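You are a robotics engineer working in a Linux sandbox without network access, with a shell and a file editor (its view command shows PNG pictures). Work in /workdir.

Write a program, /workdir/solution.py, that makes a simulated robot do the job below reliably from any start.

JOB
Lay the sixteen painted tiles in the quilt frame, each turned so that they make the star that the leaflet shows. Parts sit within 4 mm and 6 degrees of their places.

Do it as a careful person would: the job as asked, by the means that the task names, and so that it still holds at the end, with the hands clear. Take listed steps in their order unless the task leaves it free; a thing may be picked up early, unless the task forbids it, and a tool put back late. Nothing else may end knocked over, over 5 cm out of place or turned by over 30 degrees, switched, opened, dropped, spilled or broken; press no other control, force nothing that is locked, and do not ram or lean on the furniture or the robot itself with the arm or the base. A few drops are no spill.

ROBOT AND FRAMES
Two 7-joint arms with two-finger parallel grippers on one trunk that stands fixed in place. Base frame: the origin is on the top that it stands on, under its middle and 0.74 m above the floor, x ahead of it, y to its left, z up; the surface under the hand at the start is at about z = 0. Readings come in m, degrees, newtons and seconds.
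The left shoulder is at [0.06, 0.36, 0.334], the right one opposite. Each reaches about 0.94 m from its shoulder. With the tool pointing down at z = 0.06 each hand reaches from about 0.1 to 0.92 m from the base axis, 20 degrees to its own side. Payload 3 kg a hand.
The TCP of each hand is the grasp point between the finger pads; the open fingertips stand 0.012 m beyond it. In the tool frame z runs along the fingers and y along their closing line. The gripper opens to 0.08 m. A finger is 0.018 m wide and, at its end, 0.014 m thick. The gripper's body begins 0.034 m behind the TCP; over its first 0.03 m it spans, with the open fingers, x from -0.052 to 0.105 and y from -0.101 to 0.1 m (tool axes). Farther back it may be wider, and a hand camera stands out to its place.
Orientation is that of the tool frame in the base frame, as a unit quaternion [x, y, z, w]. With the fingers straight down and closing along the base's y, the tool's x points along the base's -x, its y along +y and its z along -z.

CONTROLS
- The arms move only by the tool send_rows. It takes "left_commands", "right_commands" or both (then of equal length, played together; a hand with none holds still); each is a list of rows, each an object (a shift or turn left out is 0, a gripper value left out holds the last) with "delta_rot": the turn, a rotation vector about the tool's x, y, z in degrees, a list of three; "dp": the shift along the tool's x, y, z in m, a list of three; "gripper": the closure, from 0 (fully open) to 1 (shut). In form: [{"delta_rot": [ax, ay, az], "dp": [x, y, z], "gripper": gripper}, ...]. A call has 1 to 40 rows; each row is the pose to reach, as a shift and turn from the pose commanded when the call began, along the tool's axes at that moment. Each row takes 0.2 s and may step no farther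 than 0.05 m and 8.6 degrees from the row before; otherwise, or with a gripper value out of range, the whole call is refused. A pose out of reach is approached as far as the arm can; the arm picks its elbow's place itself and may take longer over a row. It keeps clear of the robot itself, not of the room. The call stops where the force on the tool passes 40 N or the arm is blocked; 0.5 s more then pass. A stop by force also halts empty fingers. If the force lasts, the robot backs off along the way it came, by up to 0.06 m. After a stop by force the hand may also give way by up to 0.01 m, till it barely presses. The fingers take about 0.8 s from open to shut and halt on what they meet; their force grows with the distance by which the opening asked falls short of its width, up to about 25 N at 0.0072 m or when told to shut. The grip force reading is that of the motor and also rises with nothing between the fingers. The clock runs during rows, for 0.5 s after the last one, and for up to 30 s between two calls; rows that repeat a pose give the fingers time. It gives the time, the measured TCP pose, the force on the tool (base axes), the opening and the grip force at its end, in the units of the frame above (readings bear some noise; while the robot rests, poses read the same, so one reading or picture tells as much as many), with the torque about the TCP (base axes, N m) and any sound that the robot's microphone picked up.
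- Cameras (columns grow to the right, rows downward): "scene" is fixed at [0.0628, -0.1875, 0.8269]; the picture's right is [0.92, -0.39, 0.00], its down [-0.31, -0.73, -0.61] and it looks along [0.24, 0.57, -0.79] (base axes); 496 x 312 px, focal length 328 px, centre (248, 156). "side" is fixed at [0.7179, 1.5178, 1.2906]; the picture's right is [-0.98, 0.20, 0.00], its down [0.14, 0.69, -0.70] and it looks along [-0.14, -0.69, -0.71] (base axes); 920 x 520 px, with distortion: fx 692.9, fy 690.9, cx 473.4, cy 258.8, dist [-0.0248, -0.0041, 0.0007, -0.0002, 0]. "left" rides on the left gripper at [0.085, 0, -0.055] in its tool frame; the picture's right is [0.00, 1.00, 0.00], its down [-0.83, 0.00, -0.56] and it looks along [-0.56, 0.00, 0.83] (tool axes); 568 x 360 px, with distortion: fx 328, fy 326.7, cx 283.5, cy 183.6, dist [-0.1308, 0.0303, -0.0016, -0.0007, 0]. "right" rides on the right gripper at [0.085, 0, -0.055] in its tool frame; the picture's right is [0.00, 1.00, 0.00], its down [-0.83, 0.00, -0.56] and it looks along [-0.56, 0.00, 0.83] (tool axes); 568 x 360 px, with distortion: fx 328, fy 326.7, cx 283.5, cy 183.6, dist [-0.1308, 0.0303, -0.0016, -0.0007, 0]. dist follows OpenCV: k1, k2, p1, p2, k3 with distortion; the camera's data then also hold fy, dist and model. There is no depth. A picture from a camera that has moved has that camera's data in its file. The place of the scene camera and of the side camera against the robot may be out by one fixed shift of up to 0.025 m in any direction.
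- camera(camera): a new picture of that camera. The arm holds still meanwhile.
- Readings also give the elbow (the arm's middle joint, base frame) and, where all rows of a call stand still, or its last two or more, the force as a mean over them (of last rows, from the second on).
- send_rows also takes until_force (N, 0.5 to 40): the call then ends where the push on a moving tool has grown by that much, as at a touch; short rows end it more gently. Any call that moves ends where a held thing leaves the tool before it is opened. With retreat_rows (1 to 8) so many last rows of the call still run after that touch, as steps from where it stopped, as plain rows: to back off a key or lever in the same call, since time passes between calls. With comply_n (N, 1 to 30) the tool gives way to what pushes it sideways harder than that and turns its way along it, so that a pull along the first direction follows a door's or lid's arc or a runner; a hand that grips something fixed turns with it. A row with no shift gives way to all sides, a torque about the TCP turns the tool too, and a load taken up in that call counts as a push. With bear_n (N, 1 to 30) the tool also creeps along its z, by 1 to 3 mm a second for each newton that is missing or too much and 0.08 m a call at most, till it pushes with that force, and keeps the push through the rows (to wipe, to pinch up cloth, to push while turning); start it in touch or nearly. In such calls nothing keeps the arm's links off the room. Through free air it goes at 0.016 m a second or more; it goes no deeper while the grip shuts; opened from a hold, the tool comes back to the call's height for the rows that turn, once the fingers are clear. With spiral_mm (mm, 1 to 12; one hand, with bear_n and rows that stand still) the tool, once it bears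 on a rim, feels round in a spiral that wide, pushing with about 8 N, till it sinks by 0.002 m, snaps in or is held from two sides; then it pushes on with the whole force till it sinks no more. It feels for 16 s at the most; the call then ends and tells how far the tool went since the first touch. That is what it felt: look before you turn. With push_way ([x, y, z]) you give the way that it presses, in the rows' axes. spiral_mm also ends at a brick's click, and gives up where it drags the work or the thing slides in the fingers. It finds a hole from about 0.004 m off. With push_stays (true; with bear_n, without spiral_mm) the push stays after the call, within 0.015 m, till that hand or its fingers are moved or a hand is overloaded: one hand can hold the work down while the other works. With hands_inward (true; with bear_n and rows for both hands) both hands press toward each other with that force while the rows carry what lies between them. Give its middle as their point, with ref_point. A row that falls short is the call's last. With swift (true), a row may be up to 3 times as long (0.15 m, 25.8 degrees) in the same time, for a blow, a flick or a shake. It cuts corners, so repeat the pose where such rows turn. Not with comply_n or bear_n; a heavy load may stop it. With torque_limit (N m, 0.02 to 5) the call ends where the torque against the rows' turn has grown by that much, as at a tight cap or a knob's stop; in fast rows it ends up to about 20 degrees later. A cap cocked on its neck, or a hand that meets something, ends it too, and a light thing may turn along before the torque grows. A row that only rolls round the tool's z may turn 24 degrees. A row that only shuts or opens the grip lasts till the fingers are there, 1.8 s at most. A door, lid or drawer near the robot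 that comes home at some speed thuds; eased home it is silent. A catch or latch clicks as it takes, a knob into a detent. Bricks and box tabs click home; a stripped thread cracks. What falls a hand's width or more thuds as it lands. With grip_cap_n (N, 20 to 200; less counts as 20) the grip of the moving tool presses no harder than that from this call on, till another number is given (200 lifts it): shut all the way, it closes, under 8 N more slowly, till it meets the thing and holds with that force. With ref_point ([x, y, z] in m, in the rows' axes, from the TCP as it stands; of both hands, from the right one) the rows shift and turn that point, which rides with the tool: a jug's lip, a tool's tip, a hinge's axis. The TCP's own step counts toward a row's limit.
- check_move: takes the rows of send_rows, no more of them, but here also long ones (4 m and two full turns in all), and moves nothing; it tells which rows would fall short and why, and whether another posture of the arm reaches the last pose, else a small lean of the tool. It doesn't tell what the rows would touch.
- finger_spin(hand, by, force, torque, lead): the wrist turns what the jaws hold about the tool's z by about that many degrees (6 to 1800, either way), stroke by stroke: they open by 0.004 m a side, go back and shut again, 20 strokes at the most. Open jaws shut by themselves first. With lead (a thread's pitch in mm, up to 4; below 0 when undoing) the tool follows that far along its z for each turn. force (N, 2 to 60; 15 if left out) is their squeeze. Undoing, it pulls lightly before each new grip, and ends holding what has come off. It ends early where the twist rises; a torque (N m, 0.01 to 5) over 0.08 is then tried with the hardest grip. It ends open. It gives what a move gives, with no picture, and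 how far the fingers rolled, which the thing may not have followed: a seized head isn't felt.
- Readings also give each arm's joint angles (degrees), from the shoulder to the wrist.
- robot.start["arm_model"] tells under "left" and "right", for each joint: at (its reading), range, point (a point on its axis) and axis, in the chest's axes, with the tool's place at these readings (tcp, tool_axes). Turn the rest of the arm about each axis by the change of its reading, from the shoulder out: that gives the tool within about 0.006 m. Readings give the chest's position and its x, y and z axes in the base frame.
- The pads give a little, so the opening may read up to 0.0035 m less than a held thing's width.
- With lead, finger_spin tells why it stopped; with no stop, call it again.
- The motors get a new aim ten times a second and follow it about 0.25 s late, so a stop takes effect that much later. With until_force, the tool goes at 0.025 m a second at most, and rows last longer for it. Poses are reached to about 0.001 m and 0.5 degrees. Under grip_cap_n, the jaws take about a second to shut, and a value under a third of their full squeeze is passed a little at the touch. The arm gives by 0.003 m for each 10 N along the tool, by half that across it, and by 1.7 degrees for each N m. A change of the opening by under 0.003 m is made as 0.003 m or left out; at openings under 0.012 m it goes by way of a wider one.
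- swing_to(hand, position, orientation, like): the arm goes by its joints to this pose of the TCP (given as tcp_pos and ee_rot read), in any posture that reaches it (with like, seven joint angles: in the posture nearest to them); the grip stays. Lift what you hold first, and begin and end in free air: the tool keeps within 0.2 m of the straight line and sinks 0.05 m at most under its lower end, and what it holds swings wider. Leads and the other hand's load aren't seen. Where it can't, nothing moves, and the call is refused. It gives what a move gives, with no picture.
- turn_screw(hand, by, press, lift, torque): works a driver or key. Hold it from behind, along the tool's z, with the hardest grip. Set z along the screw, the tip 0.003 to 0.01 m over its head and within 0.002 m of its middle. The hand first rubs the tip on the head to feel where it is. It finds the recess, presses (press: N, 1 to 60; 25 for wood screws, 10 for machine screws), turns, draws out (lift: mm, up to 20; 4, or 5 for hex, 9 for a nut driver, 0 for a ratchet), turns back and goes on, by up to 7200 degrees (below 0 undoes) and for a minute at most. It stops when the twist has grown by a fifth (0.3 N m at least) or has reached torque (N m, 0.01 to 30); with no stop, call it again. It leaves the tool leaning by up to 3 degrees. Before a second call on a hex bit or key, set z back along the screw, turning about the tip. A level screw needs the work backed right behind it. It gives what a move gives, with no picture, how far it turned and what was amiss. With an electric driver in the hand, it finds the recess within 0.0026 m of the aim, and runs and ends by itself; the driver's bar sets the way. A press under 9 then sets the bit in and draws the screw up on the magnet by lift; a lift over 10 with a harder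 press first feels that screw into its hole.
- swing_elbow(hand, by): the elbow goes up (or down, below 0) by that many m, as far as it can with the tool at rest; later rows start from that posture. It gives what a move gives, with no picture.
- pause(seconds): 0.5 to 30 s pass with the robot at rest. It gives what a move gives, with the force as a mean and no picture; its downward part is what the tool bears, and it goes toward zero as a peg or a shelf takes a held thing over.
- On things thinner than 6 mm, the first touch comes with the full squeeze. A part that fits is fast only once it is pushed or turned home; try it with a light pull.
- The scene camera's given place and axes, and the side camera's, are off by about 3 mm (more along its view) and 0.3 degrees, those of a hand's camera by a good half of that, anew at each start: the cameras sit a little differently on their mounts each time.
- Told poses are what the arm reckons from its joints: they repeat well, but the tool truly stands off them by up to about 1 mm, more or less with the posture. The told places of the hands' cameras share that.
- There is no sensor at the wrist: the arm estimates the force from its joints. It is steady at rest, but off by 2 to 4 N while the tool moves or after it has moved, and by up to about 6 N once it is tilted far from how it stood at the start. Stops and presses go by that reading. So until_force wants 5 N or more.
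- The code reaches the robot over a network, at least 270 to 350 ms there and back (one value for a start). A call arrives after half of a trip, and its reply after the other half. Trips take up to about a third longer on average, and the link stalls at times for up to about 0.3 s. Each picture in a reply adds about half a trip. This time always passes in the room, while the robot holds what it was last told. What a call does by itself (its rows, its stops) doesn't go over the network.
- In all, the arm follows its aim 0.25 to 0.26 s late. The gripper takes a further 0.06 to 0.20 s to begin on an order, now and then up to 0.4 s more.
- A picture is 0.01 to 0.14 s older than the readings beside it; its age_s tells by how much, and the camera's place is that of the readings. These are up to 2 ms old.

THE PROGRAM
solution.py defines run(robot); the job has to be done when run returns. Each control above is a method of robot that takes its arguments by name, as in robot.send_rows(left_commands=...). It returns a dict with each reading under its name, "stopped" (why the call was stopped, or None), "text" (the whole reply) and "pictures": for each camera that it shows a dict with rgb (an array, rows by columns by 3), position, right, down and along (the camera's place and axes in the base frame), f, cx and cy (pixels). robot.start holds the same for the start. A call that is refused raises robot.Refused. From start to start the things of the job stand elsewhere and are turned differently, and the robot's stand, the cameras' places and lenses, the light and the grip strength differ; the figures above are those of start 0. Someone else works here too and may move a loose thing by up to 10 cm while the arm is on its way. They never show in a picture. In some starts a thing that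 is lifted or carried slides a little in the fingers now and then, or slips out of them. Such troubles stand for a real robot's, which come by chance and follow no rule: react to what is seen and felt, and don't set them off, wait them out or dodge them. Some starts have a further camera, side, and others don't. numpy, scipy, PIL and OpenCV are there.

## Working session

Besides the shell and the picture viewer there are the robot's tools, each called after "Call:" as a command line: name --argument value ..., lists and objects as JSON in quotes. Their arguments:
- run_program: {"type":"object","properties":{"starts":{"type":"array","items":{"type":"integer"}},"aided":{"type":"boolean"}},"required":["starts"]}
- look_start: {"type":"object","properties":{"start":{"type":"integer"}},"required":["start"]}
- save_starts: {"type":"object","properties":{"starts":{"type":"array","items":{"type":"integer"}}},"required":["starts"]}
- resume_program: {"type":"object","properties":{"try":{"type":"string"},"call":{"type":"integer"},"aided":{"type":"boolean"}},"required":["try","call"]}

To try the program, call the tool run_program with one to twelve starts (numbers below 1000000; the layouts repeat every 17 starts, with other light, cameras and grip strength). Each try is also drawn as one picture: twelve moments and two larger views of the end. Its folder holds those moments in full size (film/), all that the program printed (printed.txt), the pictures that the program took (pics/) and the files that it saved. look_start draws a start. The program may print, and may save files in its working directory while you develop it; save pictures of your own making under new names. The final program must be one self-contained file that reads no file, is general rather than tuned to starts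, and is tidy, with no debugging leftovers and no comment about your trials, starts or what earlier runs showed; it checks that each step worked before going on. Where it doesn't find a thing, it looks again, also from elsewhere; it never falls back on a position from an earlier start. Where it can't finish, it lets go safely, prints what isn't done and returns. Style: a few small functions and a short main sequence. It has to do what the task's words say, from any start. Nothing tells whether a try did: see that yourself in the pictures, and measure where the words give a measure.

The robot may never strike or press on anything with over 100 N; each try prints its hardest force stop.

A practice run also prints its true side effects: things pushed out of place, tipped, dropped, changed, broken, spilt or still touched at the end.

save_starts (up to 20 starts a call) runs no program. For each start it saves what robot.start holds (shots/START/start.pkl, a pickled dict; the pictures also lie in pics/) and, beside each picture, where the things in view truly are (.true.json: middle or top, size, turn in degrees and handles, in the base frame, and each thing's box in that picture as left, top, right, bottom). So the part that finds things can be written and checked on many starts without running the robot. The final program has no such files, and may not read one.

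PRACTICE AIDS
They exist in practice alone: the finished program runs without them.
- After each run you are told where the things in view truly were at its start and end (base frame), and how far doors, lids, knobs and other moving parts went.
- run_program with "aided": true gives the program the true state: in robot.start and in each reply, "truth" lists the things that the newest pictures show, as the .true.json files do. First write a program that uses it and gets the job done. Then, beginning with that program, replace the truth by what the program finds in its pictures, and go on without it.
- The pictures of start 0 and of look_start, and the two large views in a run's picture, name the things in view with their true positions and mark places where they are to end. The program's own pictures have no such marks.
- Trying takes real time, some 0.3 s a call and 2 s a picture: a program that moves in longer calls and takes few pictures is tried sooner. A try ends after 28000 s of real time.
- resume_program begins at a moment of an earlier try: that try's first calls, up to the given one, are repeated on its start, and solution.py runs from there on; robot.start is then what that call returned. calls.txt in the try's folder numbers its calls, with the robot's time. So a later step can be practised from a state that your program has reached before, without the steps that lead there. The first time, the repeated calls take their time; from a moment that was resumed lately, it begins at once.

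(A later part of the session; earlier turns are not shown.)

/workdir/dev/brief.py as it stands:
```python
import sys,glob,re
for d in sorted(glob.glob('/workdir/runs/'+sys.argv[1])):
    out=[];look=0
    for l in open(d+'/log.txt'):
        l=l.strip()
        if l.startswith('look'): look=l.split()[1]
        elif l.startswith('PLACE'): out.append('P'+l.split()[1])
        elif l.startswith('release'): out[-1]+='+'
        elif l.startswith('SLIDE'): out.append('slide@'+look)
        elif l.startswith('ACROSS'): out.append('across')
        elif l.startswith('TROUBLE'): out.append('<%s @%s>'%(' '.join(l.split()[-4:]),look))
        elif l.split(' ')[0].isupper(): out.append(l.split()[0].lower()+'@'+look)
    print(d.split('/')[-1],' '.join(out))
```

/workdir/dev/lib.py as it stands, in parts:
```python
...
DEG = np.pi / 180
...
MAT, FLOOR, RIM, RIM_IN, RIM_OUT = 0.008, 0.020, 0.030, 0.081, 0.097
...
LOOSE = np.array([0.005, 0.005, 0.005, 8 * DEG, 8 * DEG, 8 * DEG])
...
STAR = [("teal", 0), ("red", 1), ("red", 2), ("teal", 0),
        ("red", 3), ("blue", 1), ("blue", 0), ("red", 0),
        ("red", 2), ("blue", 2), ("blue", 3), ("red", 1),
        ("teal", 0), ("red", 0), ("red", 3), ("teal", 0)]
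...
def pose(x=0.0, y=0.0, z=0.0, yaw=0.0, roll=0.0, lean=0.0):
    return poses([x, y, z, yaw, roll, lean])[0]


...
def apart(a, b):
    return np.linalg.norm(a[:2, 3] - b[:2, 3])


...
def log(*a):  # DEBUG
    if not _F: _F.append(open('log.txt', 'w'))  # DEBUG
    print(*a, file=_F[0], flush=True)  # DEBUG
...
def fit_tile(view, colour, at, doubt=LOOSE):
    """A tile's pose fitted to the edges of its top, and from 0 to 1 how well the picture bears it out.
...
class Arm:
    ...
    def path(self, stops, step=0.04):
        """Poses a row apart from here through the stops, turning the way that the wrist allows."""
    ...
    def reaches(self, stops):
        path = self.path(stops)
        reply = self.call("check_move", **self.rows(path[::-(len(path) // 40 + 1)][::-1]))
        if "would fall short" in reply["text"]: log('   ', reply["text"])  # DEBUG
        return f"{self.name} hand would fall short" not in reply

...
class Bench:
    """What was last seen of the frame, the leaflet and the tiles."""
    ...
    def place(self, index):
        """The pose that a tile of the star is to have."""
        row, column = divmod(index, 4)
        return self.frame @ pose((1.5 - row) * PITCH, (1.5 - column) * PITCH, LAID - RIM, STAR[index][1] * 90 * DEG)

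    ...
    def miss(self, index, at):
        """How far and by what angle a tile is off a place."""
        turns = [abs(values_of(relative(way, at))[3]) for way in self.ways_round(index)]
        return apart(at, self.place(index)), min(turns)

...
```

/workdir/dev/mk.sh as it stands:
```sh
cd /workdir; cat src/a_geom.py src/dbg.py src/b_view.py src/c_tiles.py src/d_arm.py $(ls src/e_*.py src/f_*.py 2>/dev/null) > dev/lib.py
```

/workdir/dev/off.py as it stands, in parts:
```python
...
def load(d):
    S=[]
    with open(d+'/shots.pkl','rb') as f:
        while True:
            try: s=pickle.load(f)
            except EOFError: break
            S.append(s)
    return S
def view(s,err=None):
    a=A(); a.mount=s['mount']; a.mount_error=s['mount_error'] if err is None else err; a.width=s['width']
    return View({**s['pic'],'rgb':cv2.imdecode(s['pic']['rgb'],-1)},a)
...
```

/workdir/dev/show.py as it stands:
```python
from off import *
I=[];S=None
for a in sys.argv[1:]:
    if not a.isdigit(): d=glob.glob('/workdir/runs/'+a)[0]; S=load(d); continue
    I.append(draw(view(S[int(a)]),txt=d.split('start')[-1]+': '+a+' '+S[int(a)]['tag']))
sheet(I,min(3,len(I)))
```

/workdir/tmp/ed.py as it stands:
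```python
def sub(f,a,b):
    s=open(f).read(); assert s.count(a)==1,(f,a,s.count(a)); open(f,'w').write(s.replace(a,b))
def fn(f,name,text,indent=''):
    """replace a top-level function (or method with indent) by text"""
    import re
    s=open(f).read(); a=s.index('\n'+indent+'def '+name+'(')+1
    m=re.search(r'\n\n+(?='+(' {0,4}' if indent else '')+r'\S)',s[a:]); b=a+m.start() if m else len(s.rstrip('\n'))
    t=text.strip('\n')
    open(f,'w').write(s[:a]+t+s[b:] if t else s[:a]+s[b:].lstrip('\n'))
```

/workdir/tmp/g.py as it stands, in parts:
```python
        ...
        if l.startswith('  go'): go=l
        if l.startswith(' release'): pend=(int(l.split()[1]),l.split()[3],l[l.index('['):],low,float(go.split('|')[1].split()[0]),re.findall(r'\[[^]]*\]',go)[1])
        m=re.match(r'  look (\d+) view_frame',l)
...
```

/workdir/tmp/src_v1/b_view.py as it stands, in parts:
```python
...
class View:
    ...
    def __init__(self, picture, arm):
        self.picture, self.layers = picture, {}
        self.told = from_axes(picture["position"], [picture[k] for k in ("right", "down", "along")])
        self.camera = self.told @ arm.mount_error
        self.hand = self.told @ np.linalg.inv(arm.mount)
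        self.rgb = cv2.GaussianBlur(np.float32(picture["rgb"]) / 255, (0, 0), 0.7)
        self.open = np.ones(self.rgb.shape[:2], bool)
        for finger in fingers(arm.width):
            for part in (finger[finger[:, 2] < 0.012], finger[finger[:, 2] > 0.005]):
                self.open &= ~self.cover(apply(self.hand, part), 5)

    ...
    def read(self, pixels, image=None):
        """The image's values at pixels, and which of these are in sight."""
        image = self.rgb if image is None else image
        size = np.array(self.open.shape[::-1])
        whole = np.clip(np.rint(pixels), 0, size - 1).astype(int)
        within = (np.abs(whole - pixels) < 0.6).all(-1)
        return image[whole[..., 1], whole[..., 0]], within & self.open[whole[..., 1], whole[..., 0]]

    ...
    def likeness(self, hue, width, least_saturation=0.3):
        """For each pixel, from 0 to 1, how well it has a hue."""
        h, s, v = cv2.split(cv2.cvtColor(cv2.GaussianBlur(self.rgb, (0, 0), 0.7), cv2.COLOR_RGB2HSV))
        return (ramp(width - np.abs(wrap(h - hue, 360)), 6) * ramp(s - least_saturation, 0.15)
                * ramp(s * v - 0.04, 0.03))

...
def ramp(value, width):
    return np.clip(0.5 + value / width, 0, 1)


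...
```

```bash
cd /workdir; python3 dev/brief.py '011*' | sed 's/P12 <down beside its neighbours @[0-9]*> //g'; grep -m1 -B32 "TROUBLE" runs/011_start8/log.txt | cut -c1-210 | grep -v "cell [0-7] "
```

```text
011_start0 P0 <hold of a tile @16> P0 <now the measured one @19> P0+ P1+ P2+ P3+ P4+ P5+ P6+ P7+ P8+ P9+ P10 settle@53 P10+ P11+ P12 <up with its place @62> P12+ P12 settle@89 P12 <down beside its neighbours @112>
011_start1 P0+ P1+ P2+ P3+ P4+ P5+ P6 <down into the frame @33> P6+ P7+ P8+ P9+ P10+ P11+ P12+ P12 settle@70 settle@79 P12 <down beside its neighbours @102>
011_start11 P0+ P1+ P2+ P3+ P4+ P5+ P6+ P7+ P8+ P9+ P10+ P11 P11 <longer where it was @49> P11+ P12 pull@54 <not be drawn out @54> P12 pull@56 P12+ P12 right@63 P12 <down beside its neighbours @111>
011_start12 P0+ P1+ P2+ P3+ P4+ P5+ P6+ P7+ P8+ P9+ P10+ settle@46 P11+ P12+ settle@56 P13 <longer where it was @58> P13 P13+ P14 P14+ P15 P15+ settle@75
011_start2 P0+ P1+ P2+ P3+ P4+ P5+ P6+ P7+ P8+ settle@46 P9+ P10+ P11 survey@55 settle@57 P11+ P12+ P12 right@64 <frame do not agree @76> P12 right@78 pull@82 <not be drawn out @82> survey@84 survey@86 settle@88 survey@89 survey@91 survey@93 survey@95 survey@97 settle@99 P12 right@100 pull@100 <not be drawn out @100> P12 right@102 pull@102 <not be drawn out @102> P12
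011_start3 P0+ P1+ P2 <hold of a tile @25> settle@27 P2+ P3+ P4+ P5+ P6+ P7+ P8+ P9+ P10 P10 P10 settle@58 P10 P10+ P11+ P12+ P8 settle@73 P12 right@74 <did not come up @80> P12 <down beside its neighbours @124>
011_start4 P0+ P1+ P2+ P3+ P4+ P5+ P6+ P7 <longer where it was @39> P7+ P8 P8+ P9+ P10+ P11+ P12+ P12 P12 <down beside its neighbours @114>
011_start5 P0+ P1+ P2+ P3+ P4+ P5+ P6 <longer where it was @33> P6+ P7 <down beside its neighbours @40> P7+ P8+ P9+ survey@51 P10+ P11+ P12+ P12 settle@71 P12 <down beside its neighbours @114>
011_start6 P0+ P1+ settle@19 settle@20 settle@21 P1+ P2+ P3+ P4+ P5+ P6+ P7+ P8+ P9+ P10+ P11 P11+ P8 <did not come up @58> settle@60 P12+ P12 P12 <down beside its neighbours @116>
011_start7 P0+ P1+ P2+ P3 <down into the frame @26> P3+ P4+ P5+ P6 P6+ P7+ P8+ P9+ settle@51 P10 P10+ P11+ P12+ P12 settle@65 P8 <down beside its neighbours @68> settle@70 P13+ P14 right@74 pull@78 <not be drawn out @78> P14 right@80 pull@80 survey@84 P14 <did not come up @87> P14+ P15+
011_start8 P0+ P1+ P2+ P3+ P4+ P5+ P6+ P7+ P8+ P9+ P10+ P11+ P12+ P12 P12 <down beside its neighbours @103>
011_start9 P0+ P1+ P2+ P3+ P4+ P5+ P6 <longer where it was @32> P6+ P7+ P8+ P8 <down beside its neighbours @45> settle@47 settle@48 P9+ P10+ P8 <down beside its neighbours @57> P8 <down beside its neighbours @61> P8 <down beside its neighbours @65> P8 <down beside its neighbours @69> P8 <down beside its neighbours @73> P8 <down beside its neighbours @77> P8 <down beside its neighbours @81> P8 <down beside its neighbours @85> P8 <down beside its neighbours @89> settle@91 P11+ P8 P8 <down beside its neighbours @99> P8 <down beside its neighbours @103> P8 <down beside its neighbours @107> P8 <down beside its neighbours @111> P8 <down beside its neighbours @115> P8 <down beside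 its neighbours @119> P8 <down beside its neighbours @123> P8 <down beside its neighbours @127> P8 <down beside its neighbours @131> P8 <down beside its neighbours @135> P8 <down beside its neighbours @139> P8 <down beside its neighbours @143> P8 <down beside its neighbours @147>
   cell 8 0.44 (1.6 1.1 0.0 | -0.0 0.0 0.0)
   cell 9 0.52 (1.2 0.9 0.0 | -0.7 0.0 0.0)
   cell 10 0.83 (-0.4 0.9 0.0 | -0.5 0.0 0.0)
   cell 11 0.67 (-0.4 0.7 0.0 | -0.3 0.0 0.0)
  note 0 shown 3 loose 12 laid
PLACE 12 teal (247.7 103.4 24.3 | 94.3 0.2 -0.0) r 0.318 left 1
  grip left 0.052 0.0521 [-1.5, 0.8, 1.0]
  go left (247.7 103.2 85.8 | -85.7 0.2 -0.0) err [-0.3 -0.5  0.1] [-0.6, 0.6, -0.1] [27.7, -2.0, 27.4, 170.1, 3.1, 12.0, -33.4] 0.0521 705.3  
  look 54 approach<take
  note 2 shown 3 loose 12 laid
 tile teal (247.9 101.8 24.0 | 5.0 -0.4 -0.2) 0.0035
  go left (247.8 102.0 50.5 | -85.0 -0.4 -0.2) err [-0.3  0.4  0.3] [-0.3, 0.2, 1.6] [35.7, 8.5, 11.2, 168.0, -24.7, 3.5, -13.8] 0.0521 708.0  
  go left (247.9 101.9 30.5 | -85.0 -0.4 -0.2) err [0.5 0.3 0. ] [-0.6, -0.6, -0.1] [46.0, 14.0, -0.4, 166.0, -31.1, -0.5, -8.7] 0.0521 710.8  
  grip left 0 0.0391 [0.3, -0.1, 2.0]
  go left (248.5 102.2 76.0 | -84.9 -0.5 -0.2) err [-0.5 -0.8 -0.9] [0.0, -1.7, 1.1] [24.4, 1.4, 28.3, 169.9, -3.8, 8.4, -28.4] 0.0391 715.0  
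  go left (476.2 387.2 76.0 | -44.7 -0.1 -0.0) err [1.1 0.1 1.7] [-0.3, -1.4, 0.5] [-4.7, 10.9, 0.8, 152.5, -1.2, 16.4, -47.8] 0.0391 719.6  
  look 55 line_up<lay
 held (0.4 -0.2 -6.4 | 90.1 -0.2 2.1) was (0.3 -0.6 -6.5 | 89.9 0.0 0.1) 1.00
 frame low (0.5 0.1 0.6 | -0.0 0.0 0.0) [6 5]
  go left (474.1 388.4 67.0 | -45.0 -1.4 -1.6) err [-0.5 -0.8 -0.6] [-1.1, -1.2, 0.5] [-7.7, 12.7, 3.8, 153.5, 3.7, 12.4, -52.7] 0.0391 722.0  
  go left (474.1 388.4 55.0 | -45.0 -1.4 -1.6) err [ 0.1 -0.   3.5] [-0.5, -0.9, 0.7] [-7.8, 14.3, 3.8, 153.2, 3.7, 11.2, -52.8] 0.0391 723.9 stopped in row 6 (left hand): the force on the tool changed by as mu
  go left (474.2 388.4 76.0 | -45.0 -1.5 -1.6) err [ 0.  -0.2 -0.2] [-0.2, -0.4, -0.9] [-7.9, 10.9, 4.0, 153.7, 3.8, 14.0, -52.7] 0.0391 725.3  
  go left (558.6 472.2 76.0 | -0.0 -0.0 -0.1) err [-0.3 -0.2  0.2] [-1.8, -1.4, 0.2] [-4.0, 21.2, -7.9, 134.8, 7.2, 24.3, -17.8] 0.0391 728.5  
  go left (558.3 472.0 30.5 | 0.1 -0.1 -0.1) err [0.  0.7 0.2] [0.2, -0.7, 2.2] [-5.5, 28.1, -6.0, 133.2, 9.0, 18.9, -19.3] 0.0391 732.5  
  grip left 0.052 0.0521 [0.3, -0.7, 1.4]
  go left (558.2 472.8 85.6 | 0.0 -0.1 -0.2) err [-0.1 -0.4 -0.3] [-0.6, -0.3, 1.0] [-3.9, 19.8, -8.1, 135.1, 6.7, 25.3, -17.5] 0.0521 735.4  
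TROUBLE a tile did not go down beside its neighbours
```

```bash
cd /workdir && grep -A16 "look 53 " runs/011_start8/log.txt | cut -c1-100 | grep "cell 8\|cell 12\|note"; cd dev; python3 show.py '011*t8' 53 '011*t9' 43 '011*t2' 54 '011*t12' 76 '011*t7' 62 '011*t6' 56
```

```text
   cell 8 0.44 (1.6 1.1 0.0 | -0.0 0.0 0.0)
  note 0 shown 3 loose 12 laid
```

View /workdir/tmp/a.png

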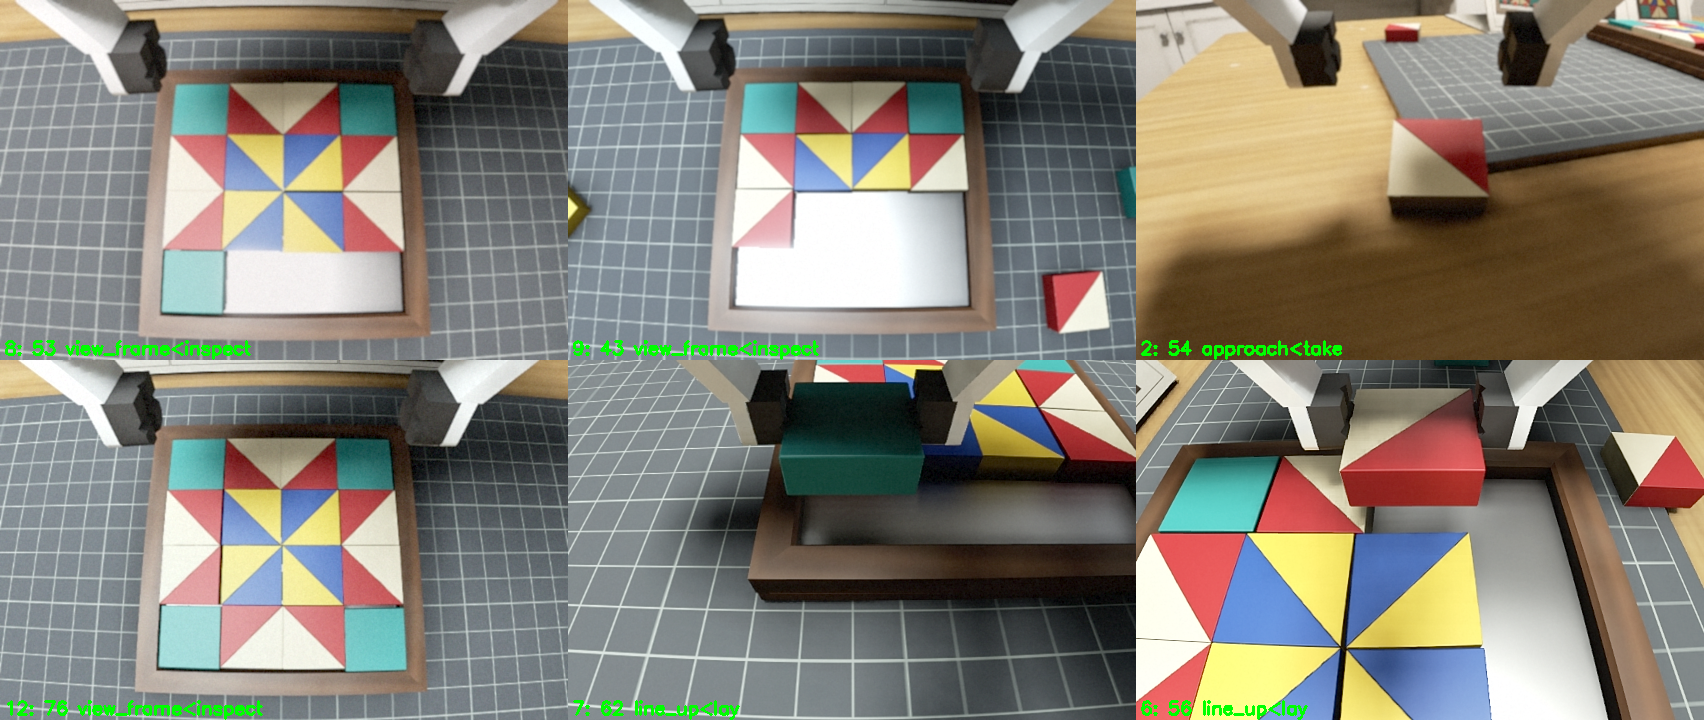

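```bash
cd /workdir && python3 - <<'E'
import sys; sys.path.insert(0,'tmp')
from ed import *
f='src/b_view.py'
sub(f,"        self.picture, self.layers = picture, {}\n","        self.picture, self.layers, self.palest = picture, {}, 1.0\n")
sub(f,"ramp(s - least_saturation, 0.15)","ramp(s / self.palest - least_saturation, 0.15)")
E
sh dev/mk.sh; cat > tmp/i.py <<'E'
import sys; sys.path.insert(0,'dev')
from off import *
import re
lib.log=lambda *a:0
def looks(pat):
    for d in sorted(glob.glob('runs/'+pat)):
        S=load(d); L=open(d+'/log.txt').read().split('\n'); last=None
        for n,l in enumerate(L):
            m=re.match(r'  look (\d+) view_frame',l)
            if m and L[n+1].startswith(' frame ('):
                x,y,_,yaw=[float(v) for v in re.findall(r'-?[\d.]+',L[n+1])[:4]]
                s=S[int(m[1])]; b=Bench(pose(x/1000,y/1000,RIM,yaw*DEG),None,[])
                T={}
                for i in range(16):
                    for t in s['truth']:
                        if 'tile' in t['name'] and apart(pose(*t['centre']),b.place(i))<.01 and t['centre'][2]<.03: T[i]=t
                if len(T)!=last: yield d,int(m[1]),s,b,T
                last=len(T)
if __name__=='__main__':
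  R={p:[] for p in (1,.5,.35)}
  for d,k,s,b,T in looks(sys.argv[1]):
    if len(T) not in (1,4,9,13,16): continue
    for p in R:
        v=view(s); v.palest=p
        for i in range(min(16,len(T)+3)):
            at,su=fit_tile(v,STAR[i][0],b.place(i),LOOSE*[1,1,0,1,0,0]); o,t=b.miss(i,at)
            e=(at[:3,3]-T[i]['centre'])@b.frame[:3,:3]*1000 if i in T else [0,0,0]
            R[p].append([i,i in T,su,o*1000,t/DEG,*e[:2]])
  for p in R:
    A=np.array(R[p]); print(p,'empty max',A[A[:,1]==0,2].max().round(2)); A=A[A[:,1]==1]
    print(' min sure',[float(A[A[:,0]==i,2].min().round(2)) for i in range(16)])
  print(' max off',[float(A[A[:,0]==i,3].max().round(1)) for i in range(16)],A[:,4].max()); print(A[:,5:].mean(0),A[:,5:].std(0),np.abs(A[:,5:]).max(0))
E
time python3 tmp/i.py '011*'
```

```text
1 empty max 0.03
 min sure [0.59, 0.37, 0.45, 0.62, 0.48, 0.47, 0.65, 0.44, 0.34, 0.37, 0.74, 0.57, 0.07, 0.5, 0.51, 0.63]
0.5 empty max 0.03
 min sure [0.62, 0.37, 0.45, 0.62, 0.48, 0.47, 0.63, 0.44, 0.37, 0.48, 0.75, 0.58, 0.53, 0.51, 0.51, 0.67]
0.35 empty max 0.03
 min sure [0.62, 0.37, 0.45, 0.62, 0.48, 0.47, 0.63, 0.44, 0.39, 0.52, 0.75, 0.58, 0.53, 0.51, 0.51, 0.67]
 max off [2.6, 3.8, 2.0, 3.6, 2.7, 3.7, 2.7, 4.1, 1.9, 1.7, 3.2, 3.3, 1.8, 1.0, 1.1, 1.3] 3.068859431631632
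[0.1543 0.113 ] [0.7906 1.1446] [3.3673 2.8835]
real	1m4.339s
user	1m3.474s
sys	0m0.555s
```

```bash
cd /workdir && grep -h "stopped" runs/011*/log.txt | grep -v "changed by as much" | cut -c1-330; echo; grep -B7 -A3 "passes\|passed\|40 N" runs/011_start7/log.txt | cut -c1-200 | head -30
```

```text
  go left (523.6 337.5 76.0 | -45.0 0.1 -0.4) err [ 1.1 -1.2 -1.9] [-0.2, 0.0, 0.9] [26.0, 17.8, -20.3, 143.1, 17.4, 21.0, -55.0] 0.0 143.3 stopped in row 12 (left hand): the held thing left the tool; the commanded pose is now the measured one 
TROUBLE the left arm was stopped: stopped in row 12 (left hand): the held thing left the tool; the commanded pose is now the measured one
  go left (434.0 429.8 48.3 | -45.0 0.1 -0.0) err [3.5 0.2 0.3] [-0.9, 1.7, -0.9] [-10.5, 13.6, 0.0, 157.4, -0.2, 9.1, -55.3] 0.0008 991.2 stopped in row 10 (left hand): the force on the tool passed its limit at 40 N (the readings are from after the stop); the commanded pose is now the measured one 

   cell 11 0.72 (0.2 -1.2 0.0 | 1.0 0.0 0.0)
   cell 12 0.41 (-0.1 -1.4 0.0 | 0.0 0.0 0.0)
  note 3 shown 4 loose 12 laid
SETTLE 8 red (-1.4 -0.7 1.5 | 0.1 -0.7 -0.3)
  grip left 0 0.0 [1.4, 0.1, -0.8]
  go left (435.5 429.3 69.5 | -44.8 0.0 0.0) err [ 0.   0.1 -0. ] [1.0, -1.6, -1.1] [-10.1, 8.9, -0.4, 158.6, -0.3, 12.5, -55.0] 0.0 985.6  
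  go left (435.5 429.4 48.0 | -44.9 0.0 0.0) err [ 0.  -0.1  0.3] [-0.3, -0.1, 0.2] [-10.1, 13.4, -0.3, 157.8, -0.3, 8.8, -55.0] 0.0 988.4  
  go left (434.0 429.8 48.3 | -45.0 0.1 -0.0) err [3.5 0.2 0.3] [-0.9, 1.7, -0.9] [-10.5, 13.6, 0.0, 157.4, -0.2, 9.1, -55.3] 0.0008 991.2 stopped in row 10 (left hand): the force on the tool passed i
  go left (437.5 430.0 52.6 | -44.9 0.0 0.1) err [ 0.3 -0.3 -1. ] [0.6, -1.7, -0.3] [-10.4, 12.9, -0.1, 157.5, -0.3, 9.6, -55.2] 0.0 992.6  
  go left (437.8 429.7 48.0 | -44.9 0.0 0.0) err [0.1 0.1 0.7] [0.8, -1.7, 0.8] [-10.4, 13.5, -0.1, 157.4, -0.3, 9.1, -55.2] 0.0 994.0  
  go left (437.9 429.8 76.0 | -44.9 0.0 0.1) err [-0.4  0.2 -0.2] [0.8, 0.1, -3.0] [-10.5, 7.7, 0.0, 158.5, -0.3, 13.8, -55.1] 0.0 995.5  
```

```bash
cd /workdir && cat > tmp/j.py <<'E'
import sys; sys.path.insert(0,'tmp')
from i import *
R={}
for d,k,s,b,T in looks(sys.argv[1]):
    v=view(s); v.palest=.4; E=[]
    if not T: continue
    for i in sorted(T)[-3:]:
        at,su=fit_tile(v,STAR[i][0],b.place(i),LOOSE*[1,1,0,1,0,0])
        E.append((at[:3,3]-T[i]['centre'])@b.frame[:3,:3]*1000)
    R.setdefault(d,[]).append([*np.mean(E,0)[:2],*((at-b.place(i))[:3,3]@b.frame[:3,:3]*1000)[:2]])
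for d,A in R.items():
    A=np.array(A); print(d[-7:],'abs',A[:,:2].mean(0).round(1),A[:,:2].std(0).round(1),'new',' '.join('%.0f,%.0f'%tuple(a[2:].round()+0) for a in A))
E
python3 tmp/j.py '011*'; grep -h "^mount" runs/011*/log.txt | cut -c1-140
```

```text
_start0 abs [-0.5 -0.5] [0.5 0.6] new -1,1 1,0 1,1 0,0 -1,0 -3,1 1,-1 -1,0 1,0 1,0 -2,0 1,0 0,0
_start1 abs [-0.2 -2.1] [0.2 0.2] new 0,0 1,-2 1,-3 1,0 1,0 0,-1 1,-1 0,-1 -1,0 0,1 -3,-1 -1,0 1,0
start11 abs [-0.1  1.8] [0.3 0.3] new -1,0 -1,0 -1,-1 0,-1 -1,0 0,0 -1,1 -1,-2 -2,0 -1,0 -3,0 -3,-1 0,0
start12 abs [ 1.3 -1.2] [0.3 0.3] new -2,0 1,-1 0,0 0,0 -1,-1 0,-1 0,-1 0,-1 0,0 0,0 0,-3 -1,0 1,-1 1,-2 0,-2 -1,0
_start2 abs [0.1 0.6] [0.4 0.2] new -1,-1 -1,1 0,0 -3,1 0,1 -2,-3 -2,-1 -4,1 -1,0 1,-1 -1,1 -2,-1 0,1
_start3 abs [ 1.1 -0.3] [0.4 0.2] new -1,1 -4,1 0,0 -1,-1 -1,1 -4,-1 0,1 -3,1 0,1 -2,0 1,1 -3,0 0,1
_start4 abs [-0.1  1.6] [0.2 0.3] new -1,0 0,1 -1,1 -3,-1 -1,1 -1,0 0,0 0,-1 1,1 0,1 -1,0 1,0 0,0
_start5 abs [-0.1 -0. ] [0.3 0.4] new -1,-1 1,1 0,0 -1,-1 -1,0 0,-1 -2,0 -2,-1 0,0 -1,1 0,1 1,-1 -1,0
_start6 abs [0.6 0.6] [0.8 0.2] new -1,0 0,1 1,1 -1,0 -2,1 -1,1 0,1 -3,1 1,-1 -3,1 0,0 -1,-1 0,1
_start7 abs [-0.4  0.9] [0.3 0.2] new -1,0 0,0 0,0 -1,-1 -1,1 -1,1 -2,1 -2,-1 0,-1 -1,-1 0,-2 0,-1 0,1 -1,-1 0,1 -1,1
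_start8 abs [ 0.4 -0.1] [0.2 0.2] new -1,0 0,0 -1,1 -4,0 0,1 -1,0 1,0 0,0 0,1 -1,-1 -1,-1 0,1 1,0
_start9 abs [-1.  0.] [0.3 0.2] new -1,0 -2,0 -1,-1 -2,-2 0,0 -2,-1 -1,-1 -2,0 -1,1 0,-2 -1,1 -1,1
mount [-0.0519 -0.812  -0.8954  0.0804  0.5144 -1.2665 -0.2463 -0.0316 -0.1857  0.9393] 183 [0.3086 0.6482]
mount [-0.457  -1.0541  0.9917 -0.0179  0.2512 -0.4657 -0.0466  0.0554 -0.0689  1.3493] 119 [0.1768 0.3335]
mount [-0.0342  0.1133  0.6322 -0.3406 -1.168   0.4107  0.1106  0.0397  0.0624  1.4662] 177 [0.1872 0.3686]
mount [-0.0248  0.4845  0.862  -0.0572 -1.1114 -0.1781 -0.1838  0.0922 -0.029  -0.2761] 133 [0.1057 0.2035]
mount [-0.2897 -0.7263  0.291   0.0506  0.3224 -0.2909 -0.0656 -0.1765 -0.0836  0.8394] 180 [0.1659 0.3143]
mount [-0.0417 -0.4767  0.0537  0.853  -0.4696 -0.3068  0.0234  0.0641 -0.0193  0.2713] 182 [0.1857 0.3299]
mount [-0.5784 -0.1978  0.3992 -0.3427 -1.4897  0.9488 -0.0794 -0.1517  0.1678  0.387 ] 130 [0.1251 0.2697]
mount [-0.3429 -0.556  -0.3423 -0.2158 -0.1939  0.4501 -0.1696 -0.0142  0.0486  1.0065] 183 [0.2141 0.4185]
mount [-0.2038  0.4846  0.0965 -0.0347 -1.9768  0.8753 -0.3045  0.1387  0.1533 -0.2568] 131 [0.1312 0.2797]
mount [-0.0558  0.4244 -0.5002  0.3815 -0.5338 -0.0285  0.0758  0.1319 -0.0488  0.4416] 181 [0.1971 0.3332]
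mount [-0.2547 -0.265  -0.8381 -0.4336 -0.3295 -0.4012 -0.1947  0.0496 -0.0626  0.1257] 183 [0.1264 0.2604]
mount [-1.0453 -0.1255 -0.1252 -0.2009  0.0442  0.2525 -0.0661 -0.217   0.0067  0.2164] 181 [0.125  0.2332]
mount [-0.0582 -0.9849 -0.5246  0.2787 -0.1196  0.0285 -0.2014  0.0079 -0.0048  0.376 ] 184 [0.1562 0.3035]
mount [-0.2146  0.5527  0.9089 -0.5641 -0.4071 -1.1184  0.0953 -0.0144 -0.0655 -0.4623] 132 [0.1048 0.2422]
mount [ 0.3204  0.632  -0.311   0.0794  0.4293  0.0478  0.1062  0.0083 -0.031   1.2193] 184 [0.1518 0.3187]
mount [-0.2389 -0.2897 -1.0008  0.3597 -0.0114  0.0394  0.0658  0.0175 -0.0218  1.1946] 183 [0.1505 0.3082]
```

```bash
cd /workdir && cat > tmp/k.py <<'E'
import sys,glob,re,numpy as np
num=lambda s:[float(v) for v in re.findall(r'-?\d+\.?\d*',s)]
rows=[]
for d in sorted(glob.glob('runs/'+sys.argv[1])):
    L=open(d+'/log.txt').read().split('\n')
    for n,l in enumerate(L):
        if l.startswith(' held'): held=num(l); h0=n
        if l.startswith(' frame low'): low=num(l)
        if l.startswith(' release'):
            i=int(l.split()[1]); c=[q for q in L[n:n+30] if q.startswith('   cell %d '%i)]
            if not c: print(d[-7:],i,'not pressed'); continue
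            c=num(c[0]); gos=[q for q in L[h0:n] if q.startswith('  go')]; g=num(gos[-1]); pr=[num(q) for q in L[n:n+7] if q.startswith('  go')][1]
            rows.append((np.hypot(c[2],c[3]),'%s c%d hand %4.0f low %s held %s flow %s rel %s F %s n%d stops %s press %s -> %s'%(d.split('start')[1],i,(g[3]+45+180)%360-180,l.split()[3],[held[0],held[2],held[5]],low[:2],num(l)[-3:],g[9:12],len(gos),''.join('x' if 'stopped' in q else '.' for q in gos),pr[6:9],c[2:4]+c[5:6])))
print(len(rows),np.percentile([r[0] for r in rows],[50,80,90,95,100]))
for r in rows:
    if r[0]>float(sys.argv[2]): print(r[1].replace(', ',' '))
E
python3 tmp/k.py '011*' 2.7
```

```text
162 [1.21655251 1.88145849 2.64364451 2.95652586 3.90512484]
0 c5 hand    1 low 3.0 held [0.4 -10.0 -0.0] flow [0.3 -0.9] rel [-0.2 0.0 2.6] F [-0.3 0.0 0.7] n5 stops ..... press [0.3 0.8 0.9] -> [-2.8 0.6 0.7]
1 c10 hand   89 low 5.5 held [0.1 -7.5 1.1] flow [0.4 0.2] rel [-0.4 -0.5 5.6] F [1.7 1.7 0.2] n4 stops .... press [-0.3 0.0 -0.1] -> [-3.3 -1.0 0.3]
11 c11 hand  -90 low 6.5 held [1.2 -6.8 0.1] flow [-0.1 -0.6] rel [-0.1 -0.5 6.8] F [-2.1 -2.6 2.8] n5 stops ..... press [0.6 -0.1 0.8] -> [-3.2 -0.6 1.0]
12 c10 hand   90 low 5.5 held [-0.2 -7.4 0.6] flow [-0.1 0.6] rel [-0.3 -0.4 5.6] F [-0.1 0.3 1.2] n6 stops ...... press [-0.2 -0.1 0.6] -> [-0.3 -3.2 0.1]
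2 c3 hand   -0 low 6.0 held [1.7 -7.7 1.2] flow [-0.0 -0.1] rel [0.2 0.3 5.3] F [-0.1 -1.3 -1.6] n6 stops ...... press [-0.2 -0.1 0.6] -> [-2.6 0.8 -0.4]
2 c5 hand    1 low 6.5 held [0.5 -6.6 0.8] flow [-0.2 -0.0] rel [0.1 0.4 6.9] F [0.3 -1.5 -1.8] n4 stops .... press [-0.3 -0.4 0.2] -> [-1.7 -3.2 0.4]
2 c7 hand    0 low 6.5 held [-0.0 -7.2 0.7] flow [0.0 -0.0] rel [0.1 0.0 6.3] F [-1.0 -0.4 -1.8] n4 stops .... press [0.6 -0.2 1.0] -> [-3.8 0.5 -0.1]
3 c1 hand    0 low 7.5 held [-0.0 -7.4 0.4] flow [-0.4 -0.1] rel [0.3 -0.1 8.1] F [-0.2 0.2 2.5] n4 stops .... press [0.4 0.1 0.3] -> [-3.8 0.9 0.4]
3 c5 hand    1 low 5.5 held [0.8 -7.3 0.0] flow [-0.0 0.3] rel [0.0 -0.3 5.7] F [-2.2 -2.2 2.0] n4 stops .... press [0.1 0.5 0.9] -> [-3.6 -0.5 -1.9]
3 c11 hand    1 low 5.0 held [0.3 -7.0 0.8] flow [-0.4 -0.5] rel [-0.3 -0.2 5.2] F [-2.4 -1.4 2.2] n4 stops .... press [0.3 -0.4 1.1] -> [-2.7 -0.1 -1.7]
4 c3 hand    0 low 6.5 held [0.5 -6.2 1.3] flow [0.2 -0.4] rel [0.1 -0.4 6.1] F [-2.9 0.7 2.0] n4 stops .... press [0.0 -0.7 0.8] -> [-2.6 -0.9 0.4]
6 c7 hand    1 low 6.0 held [1.9 -6.7 0.0] flow [0.2 -0.2] rel [0.3 0.2 6.0] F [1.5 -0.8 0.5] n5 stops ..... press [-0.6 -0.5 0.6] -> [-2.6 0.8 -0.9]
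6 c9 hand    0 low 6.5 held [2.5 -6.9 0.2] flow [0.5 -0.1] rel [0.2 -0.2 7.0] F [-0.3 -0.1 0.7] n5 stops ..... press [0.2 -0.2 0.8] -> [-2.9 0.6 -0.2]
8 c3 hand    0 low 6.5 held [0.4 -6.8 1.3] flow [0.1 -0.2] rel [-0.0 -0.4 6.6] F [-1.8 -0.6 -0.7] n4 stops .... press [0.2 0.0 0.5] -> [-3.6 0.2 -1.5]
```

```bash
cd /workdir && cat > dev/seg.py <<'E'
import sys,glob,re
# seg.py run from to  : compact log between looks
d=glob.glob('/workdir/runs/'+sys.argv[1])[0]; a,b=int(sys.argv[2]),int(sys.argv[3]); look=-1; short=0; J='j' in sys.argv[4:]; Q='q' in sys.argv[4:]
print('==',d.split('/')[-1])
for l in open(d+'/log.txt'):
    l=l.strip()
    if l.startswith('look'): look=int(l.split()[1])
    if not a<=look<=b: continue
    if 'fall short' in l: short+=1; why=l.split(': ')[2].split(';')[0]; continue
    if short: print(' short x%d'%short,why); short=0
    if l.startswith('cell'):
        v=[float(x) for x in re.findall(r'-?[\d.]+',l)]
        if v[1]>.36 and v[2]**2+v[3]**2<14 and abs(v[5])<4: continue
    if l.startswith('go'):
        if Q and 'stopped' not in l: continue
        p=re.findall(r'\[[^]]*\]',l); v=[float(x) for x in re.findall(r'-?[\d.]+',l)]
        l='go %s %.0f %.0f %.1f|%.0f %.0f %.0f'%(l.split()[1][0],*v[:6])+(' e%s'%v[6:9] if max(map(abs,v[6:9]))>1.5 else '')+(' F%s'%v[9:12] if max(map(abs,v[9:12]))>4 else '')+(' '+' '.join('%.0f'%x for x in v[12:19]) if J else '')+(' STOP '+l.split('hand): ')[1][:38] if 'stopped' in l else '')
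    if l.startswith('grip'):
        if Q or l.split()[2]!='0': continue
        l='shut '+l.split()[3]
    if l.startswith('frame (') or l.startswith('swing') and not J: continue
    print(l.replace(', ',' '))
E
python3 dev/seg.py '011*t0' 16 17 q; python3 dev/seg.py '011*t0' 51 53 q; python3 dev/seg.py '011*t0' 62 62 q; python3 dev/seg.py '011*t1' 33 33; python3 dev/seg.py '011*t7' 26 26;  python3 dev/seg.py '011*t5' 40 40 q; python3 dev/seg.py '011*t6' 18 22 q
```

```text
== 011_start0
look 16 approach<take
note 2 shown 16 loose 0 laid
tile teal (419.2 139.2 22.9 | 30.6 -0.2 -0.2) 0.0036
TROUBLE the fingers did not get hold of a tile
look 17 views_from<look_down
note 3 shown 16 loose 0 laid
== 011_start0
look 51 view_frame<inspect
note 0 shown 6 loose 10 laid
PLACE 10 blue (338.2 12.1 23.3 | 171.7 10.2 9.7) r 0.446 left 1
look 52 approach<take
note 1 shown 6 loose 10 laid
tile blue (340.0 10.5 21.5 | 171.0 10.0 9.0) 0.0033
go l 299 109 30.2|36 7 -10 STOP the force on the tool changed by as mu
look 53 view_frame<inspect
cell 8 0.32 (0.7 0.9 0.0 | -0.5 0.0 0.0)
note 1 shown 7 loose 9 laid
SETTLE 8 red (-0.8 -1.9 -4.0 | -0.5 -0.5 0.9)
== 011_start0
look 62 line_up<lay
held (1.0 -1.3 -5.9 | -179.9 -0.1 1.6) was (0.2 -0.2 -6.8 | -179.9 -0.4 0.1) 1.00
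frame low (2.8 -1.3 0.8 | -0.0 0.0 0.0) [6 4]
TROUBLE a tile could not be lined up with its place
== 011_start1
look 33 line_up<lay
held (0.5 -1.2 -7.4 | 89.5 0.1 -0.3) was (0.3 -0.3 -6.7 | 90.0 0.1 -0.3) 1.00
frame low (0.4 0.0 1.1 | 0.1 0.0 0.0) [9 1]
go l 400 200 68.5|-135 0 -0
go l 400 200 56.5|-135 0 -0
go l 406 201 56.5|-135 0 -0
go l 406 201 49.5|-135 0 -0 e[-0.1 0.0 7.8] STOP the force on the tool changed by as mu
go l 406 201 76.0|-135 0 -0
go l 292 89 76.0|-90 0 0
go l 292 89 30.7|-90 0 0 STOP the force on the tool changed by as mu
go l 293 89 86.6|-90 0 0
TROUBLE a tile did not go down into the frame
go l 293 89 86.5|-90 0 0
go l 293 89 220.0|-90 0 0
== 011_start7
look 26 line_up<lay
held (0.2 -0.2 -6.8 | 90.0 0.1 0.2) was (-0.1 -0.0 -6.9 | 89.8 0.1 -0.1) 0.95
frame low (0.1 -0.6 0.4 | -0.0 0.0 0.0) [4 4]
go l 403 286 67.2|-45 -0 -0
go l 403 286 55.2|-45 -0 -0
go l 406 289 55.2|-45 -0 -0
go l 406 289 49.2|-45 -0 -0 e[-0.4 -0.5 6.0] STOP the force on the tool changed by as mu
go l 405 288 76.0|-45 -0 0
go l 577 458 76.0|0 -0 0
go l 578 458 30.9|0 0 -0
go l 578 458 86.0|0 0 -0
TROUBLE a tile did not go down into the frame
go l 577 458 86.2|0 0 -0
go l 577 458 220.0|0 0 0
== 011_start5
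look 40 line_up<lay
held (1.1 -0.1 -6.2 | 89.9 -0.3 0.5) was (0.7 0.0 -6.4 | 90.1 -0.2 0.1) 0.96
frame low (0.3 0.3 -0.3 | -0.0 0.0 0.0) [7 2]
go l 444 248 53.9|-135 -0 0 e[-0.1 -0.8 2.2] STOP the force on the tool changed by as mu
TROUBLE a tile did not go down beside its neighbours
== 011_start6
look 18 line_up<lay
held (0.7 -0.1 -6.4 | 89.8 0.1 0.4) was (-0.2 -0.3 -6.4 | 90.1 0.1 0.2) 0.93
frame low (0.4 -0.4 -0.1 | 0.0 0.0 0.0) [2 7]
release 1 low 7.0 (0.3 0.0 7.0 | 0.1 0.2 -0.2) [0.2 0.1 7.2]
look 19 view_frame<inspect
cell 1 0.28 (-0.0 0.9 0.0 | -0.1 0.0 0.0)
note 5 shown 15 loose 1 laid
SETTLE 1 red (0.8 5.1 0.6 | 0.5 1.3 -1.5)
look 20 view_frame<inspect
cell 1 0.83 (-4.7 -0.9 0.0 | -0.3 0.0 0.0)
note 5 shown 15 loose 1 laid
SETTLE 1 red (-0.9 4.6 -0.3 | -0.1 0.2 -0.8)
go l 463 203 48.0|-45 0 0 STOP the force on the tool changed by as mu
look 21 view_frame<inspect
cell 1 0.81 (-4.4 -1.5 0.0 | -0.2 0.0 0.0)
note 5 shown 15 loose 1 laid
SETTLE 1 red (-1.6 4.3 -0.2 | 0.1 0.8 -1.3)
look 22 view_frame<inspect
cell 1 0.84 (-4.1 -1.7 0.0 | -0.3 0.0 0.0)
note 5 shown 15 loose 1 laid
PLACE 1 red (458.0 205.1 37.2 | 44.6 0.8 1.1) r 0.427 left 1
```

```bash
cd /workdir && python3 dev/seg.py '011*t0' 16 16 | tail -6; python3 dev/seg.py '011*t3' 25 25 | tail -6; python3 dev/seg.py '011*t3' 51 62 | grep -v "^note\|^look\|shut\| 76.0|\| 170.0|" | head -50; python3 dev/seg.py '011*t2' 53 55 | grep -v "^note\|^look\|shut"
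```

```text
go l 419 139 29.4|-59 -0 -0
shut 0.0
go l 419 139 84.4|-59 -0 -0
TROUBLE the fingers did not get hold of a tile
go l 420 139 84.2|-60 0 -0
go l 420 139 220.0|-60 0 0
go l 523 346 30.9|-45 0 0
shut 0.0
go l 523 346 85.9|-45 0 0
TROUBLE the fingers did not get hold of a tile
go l 523 346 85.4|-45 0 0
go l 523 346 220.0|-45 0 0
== 011_start3
held (0.8 -1.5 -8.1 | -179.3 -0.2 0.3) was (0.0 0.5 -7.1 | -179.9 -0.4 0.1) 1.00
frame low (-0.9 -0.1 0.0 | -0.0 0.0 0.0) [ 5 12]
go l 400 262 68.1|-46 -0 -0
go l 400 262 56.1|-46 -0 -0
go l 406 261 56.1|-46 -0 -0
go l 406 261 56.1|-46 -0 -0
go l 406 261 56.1|-46 -0 -0
go l 406 261 49.1|-46 -0 -0
release 9 low 5.0 (-0.1 -0.2 5.4 | -0.0 0.1 0.2) [ 0.  -0.2  5.5]
go l 406 261 65.6|-46 0 -0
go l 407 261 48.0|-46 0 0 STOP the force on the tool changed by as mu
PLACE 10 blue (323.4 -76.5 18.0 | -119.8 11.6 13.4) r 0.510 left 1
go l 311 -72 78.2|-31 -4 -14
tile blue (325.4 -75.0 22.3 | -120.0 13.1 12.5) 0.0034
go l 315 -71 44.7|-32 -3 -15
go l 320 -72 25.4|-32 -3 -15
go l 320 -72 76.3|-31 -3 -15
go l 320 -72 28.1|-31 -3 -15
go l 312 -71 81.9|-32 -3 -15
PLACE 10 blue (325.6 -74.7 24.0 | -120.2 13.1 12.5) r 0.509 left 1
go l 312 -70 80.8|-32 -3 -15
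tile blue (326.4 -76.2 21.6 | -119.6 12.2 11.5) 0.0035
go l 316 -72 44.6|-31 -4 -16
go l 322 -74 25.4|-31 -4 -16
go l 321 -74 76.4|-31 -4 -16
go l 321 -74 76.4|-31 -4 -16
go l 321 -74 27.3|-31 -4 -16
go l 312 -72 80.6|-31 -4 -16
PLACE 10 blue (326.1 -76.1 23.7 | -119.6 12.2 11.5) r 0.511 left 1
 short x2 the arm would meet the other arm
go l 311 -71 80.1|-31 -4 -16
tile blue (327.7 -78.4 21.3 | -121.2 11.0 10.3) 0.0034
go l 317 -74 44.5|-32 -6 -17
go l 323 -76 25.4|-32 -6 -17
go l 323 -76 76.2|-33 -6 -17
go l 323 -76 28.6|-33 -6 -17
go l 313 -73 82.2|-33 -6 -17
cell 8 0.30 (0.1 1.3 0.0 | 0.2 0.0 0.0)
SETTLE 8 red (-0.3 -2.9 -5.5 | 0.4 -4.0 -0.4)
go l 437 289 62.5|-45 0 0
go l 437 288 48.0|-44 0 0 F[-1.4 -0.6 5.6]
go l 434 286 48.9|-45 -0 -0 F[0.3 0.4 4.2]
go l 434 287 52.9|-45 0 -0
go l 434 287 48.0|-45 0 0 F[-4.3 3.0 14.4] STOP the force on the tool changed by as mu
PLACE 10 blue (327.9 -78.6 24.4 | -121.2 11.0 10.3) r 0.514 left 1
 short x2 the arm would meet the other arm
go l 313 -72 80.4|-32 -6 -17
tile blue (329.4 -81.4 20.8 | -122.0 9.9 9.3) 0.0034
go l 326 -103 76.7|-125 28 -3
== 011_start2
cell 9 0.36 (1.0 1.0 0.0 | -0.2 0.0 0.0)
PLACE 11 red (708.3 759.1 14.0 | -150.0 -18.1 -11.1) r 0.761 left 1
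go l 700 772 72.7|-60 -18 -11
tile red (703.9 751.8 21.5 | -151.1 -20.4 -11.1) 0.0035
go l 699 760 44.5|-61 -20 -11
go l 703 754 26.1|-61 -20 -11
go l 703 753 76.0|-61 -21 -11
go l 703 753 76.0|-61 -21 -11
go l 687 598 76.0|-16 -0 -0
go l 688 598 28.9|-16 -0 -0
go l 688 598 84.0|-16 -0 -0
go l 561 359 170.0|-45 16 16
cell 9 0.24 (1.0 0.9 0.0 | -0.1 0.0 0.0)
SURVEY
go l 545 372 240.0|175 0 0
```

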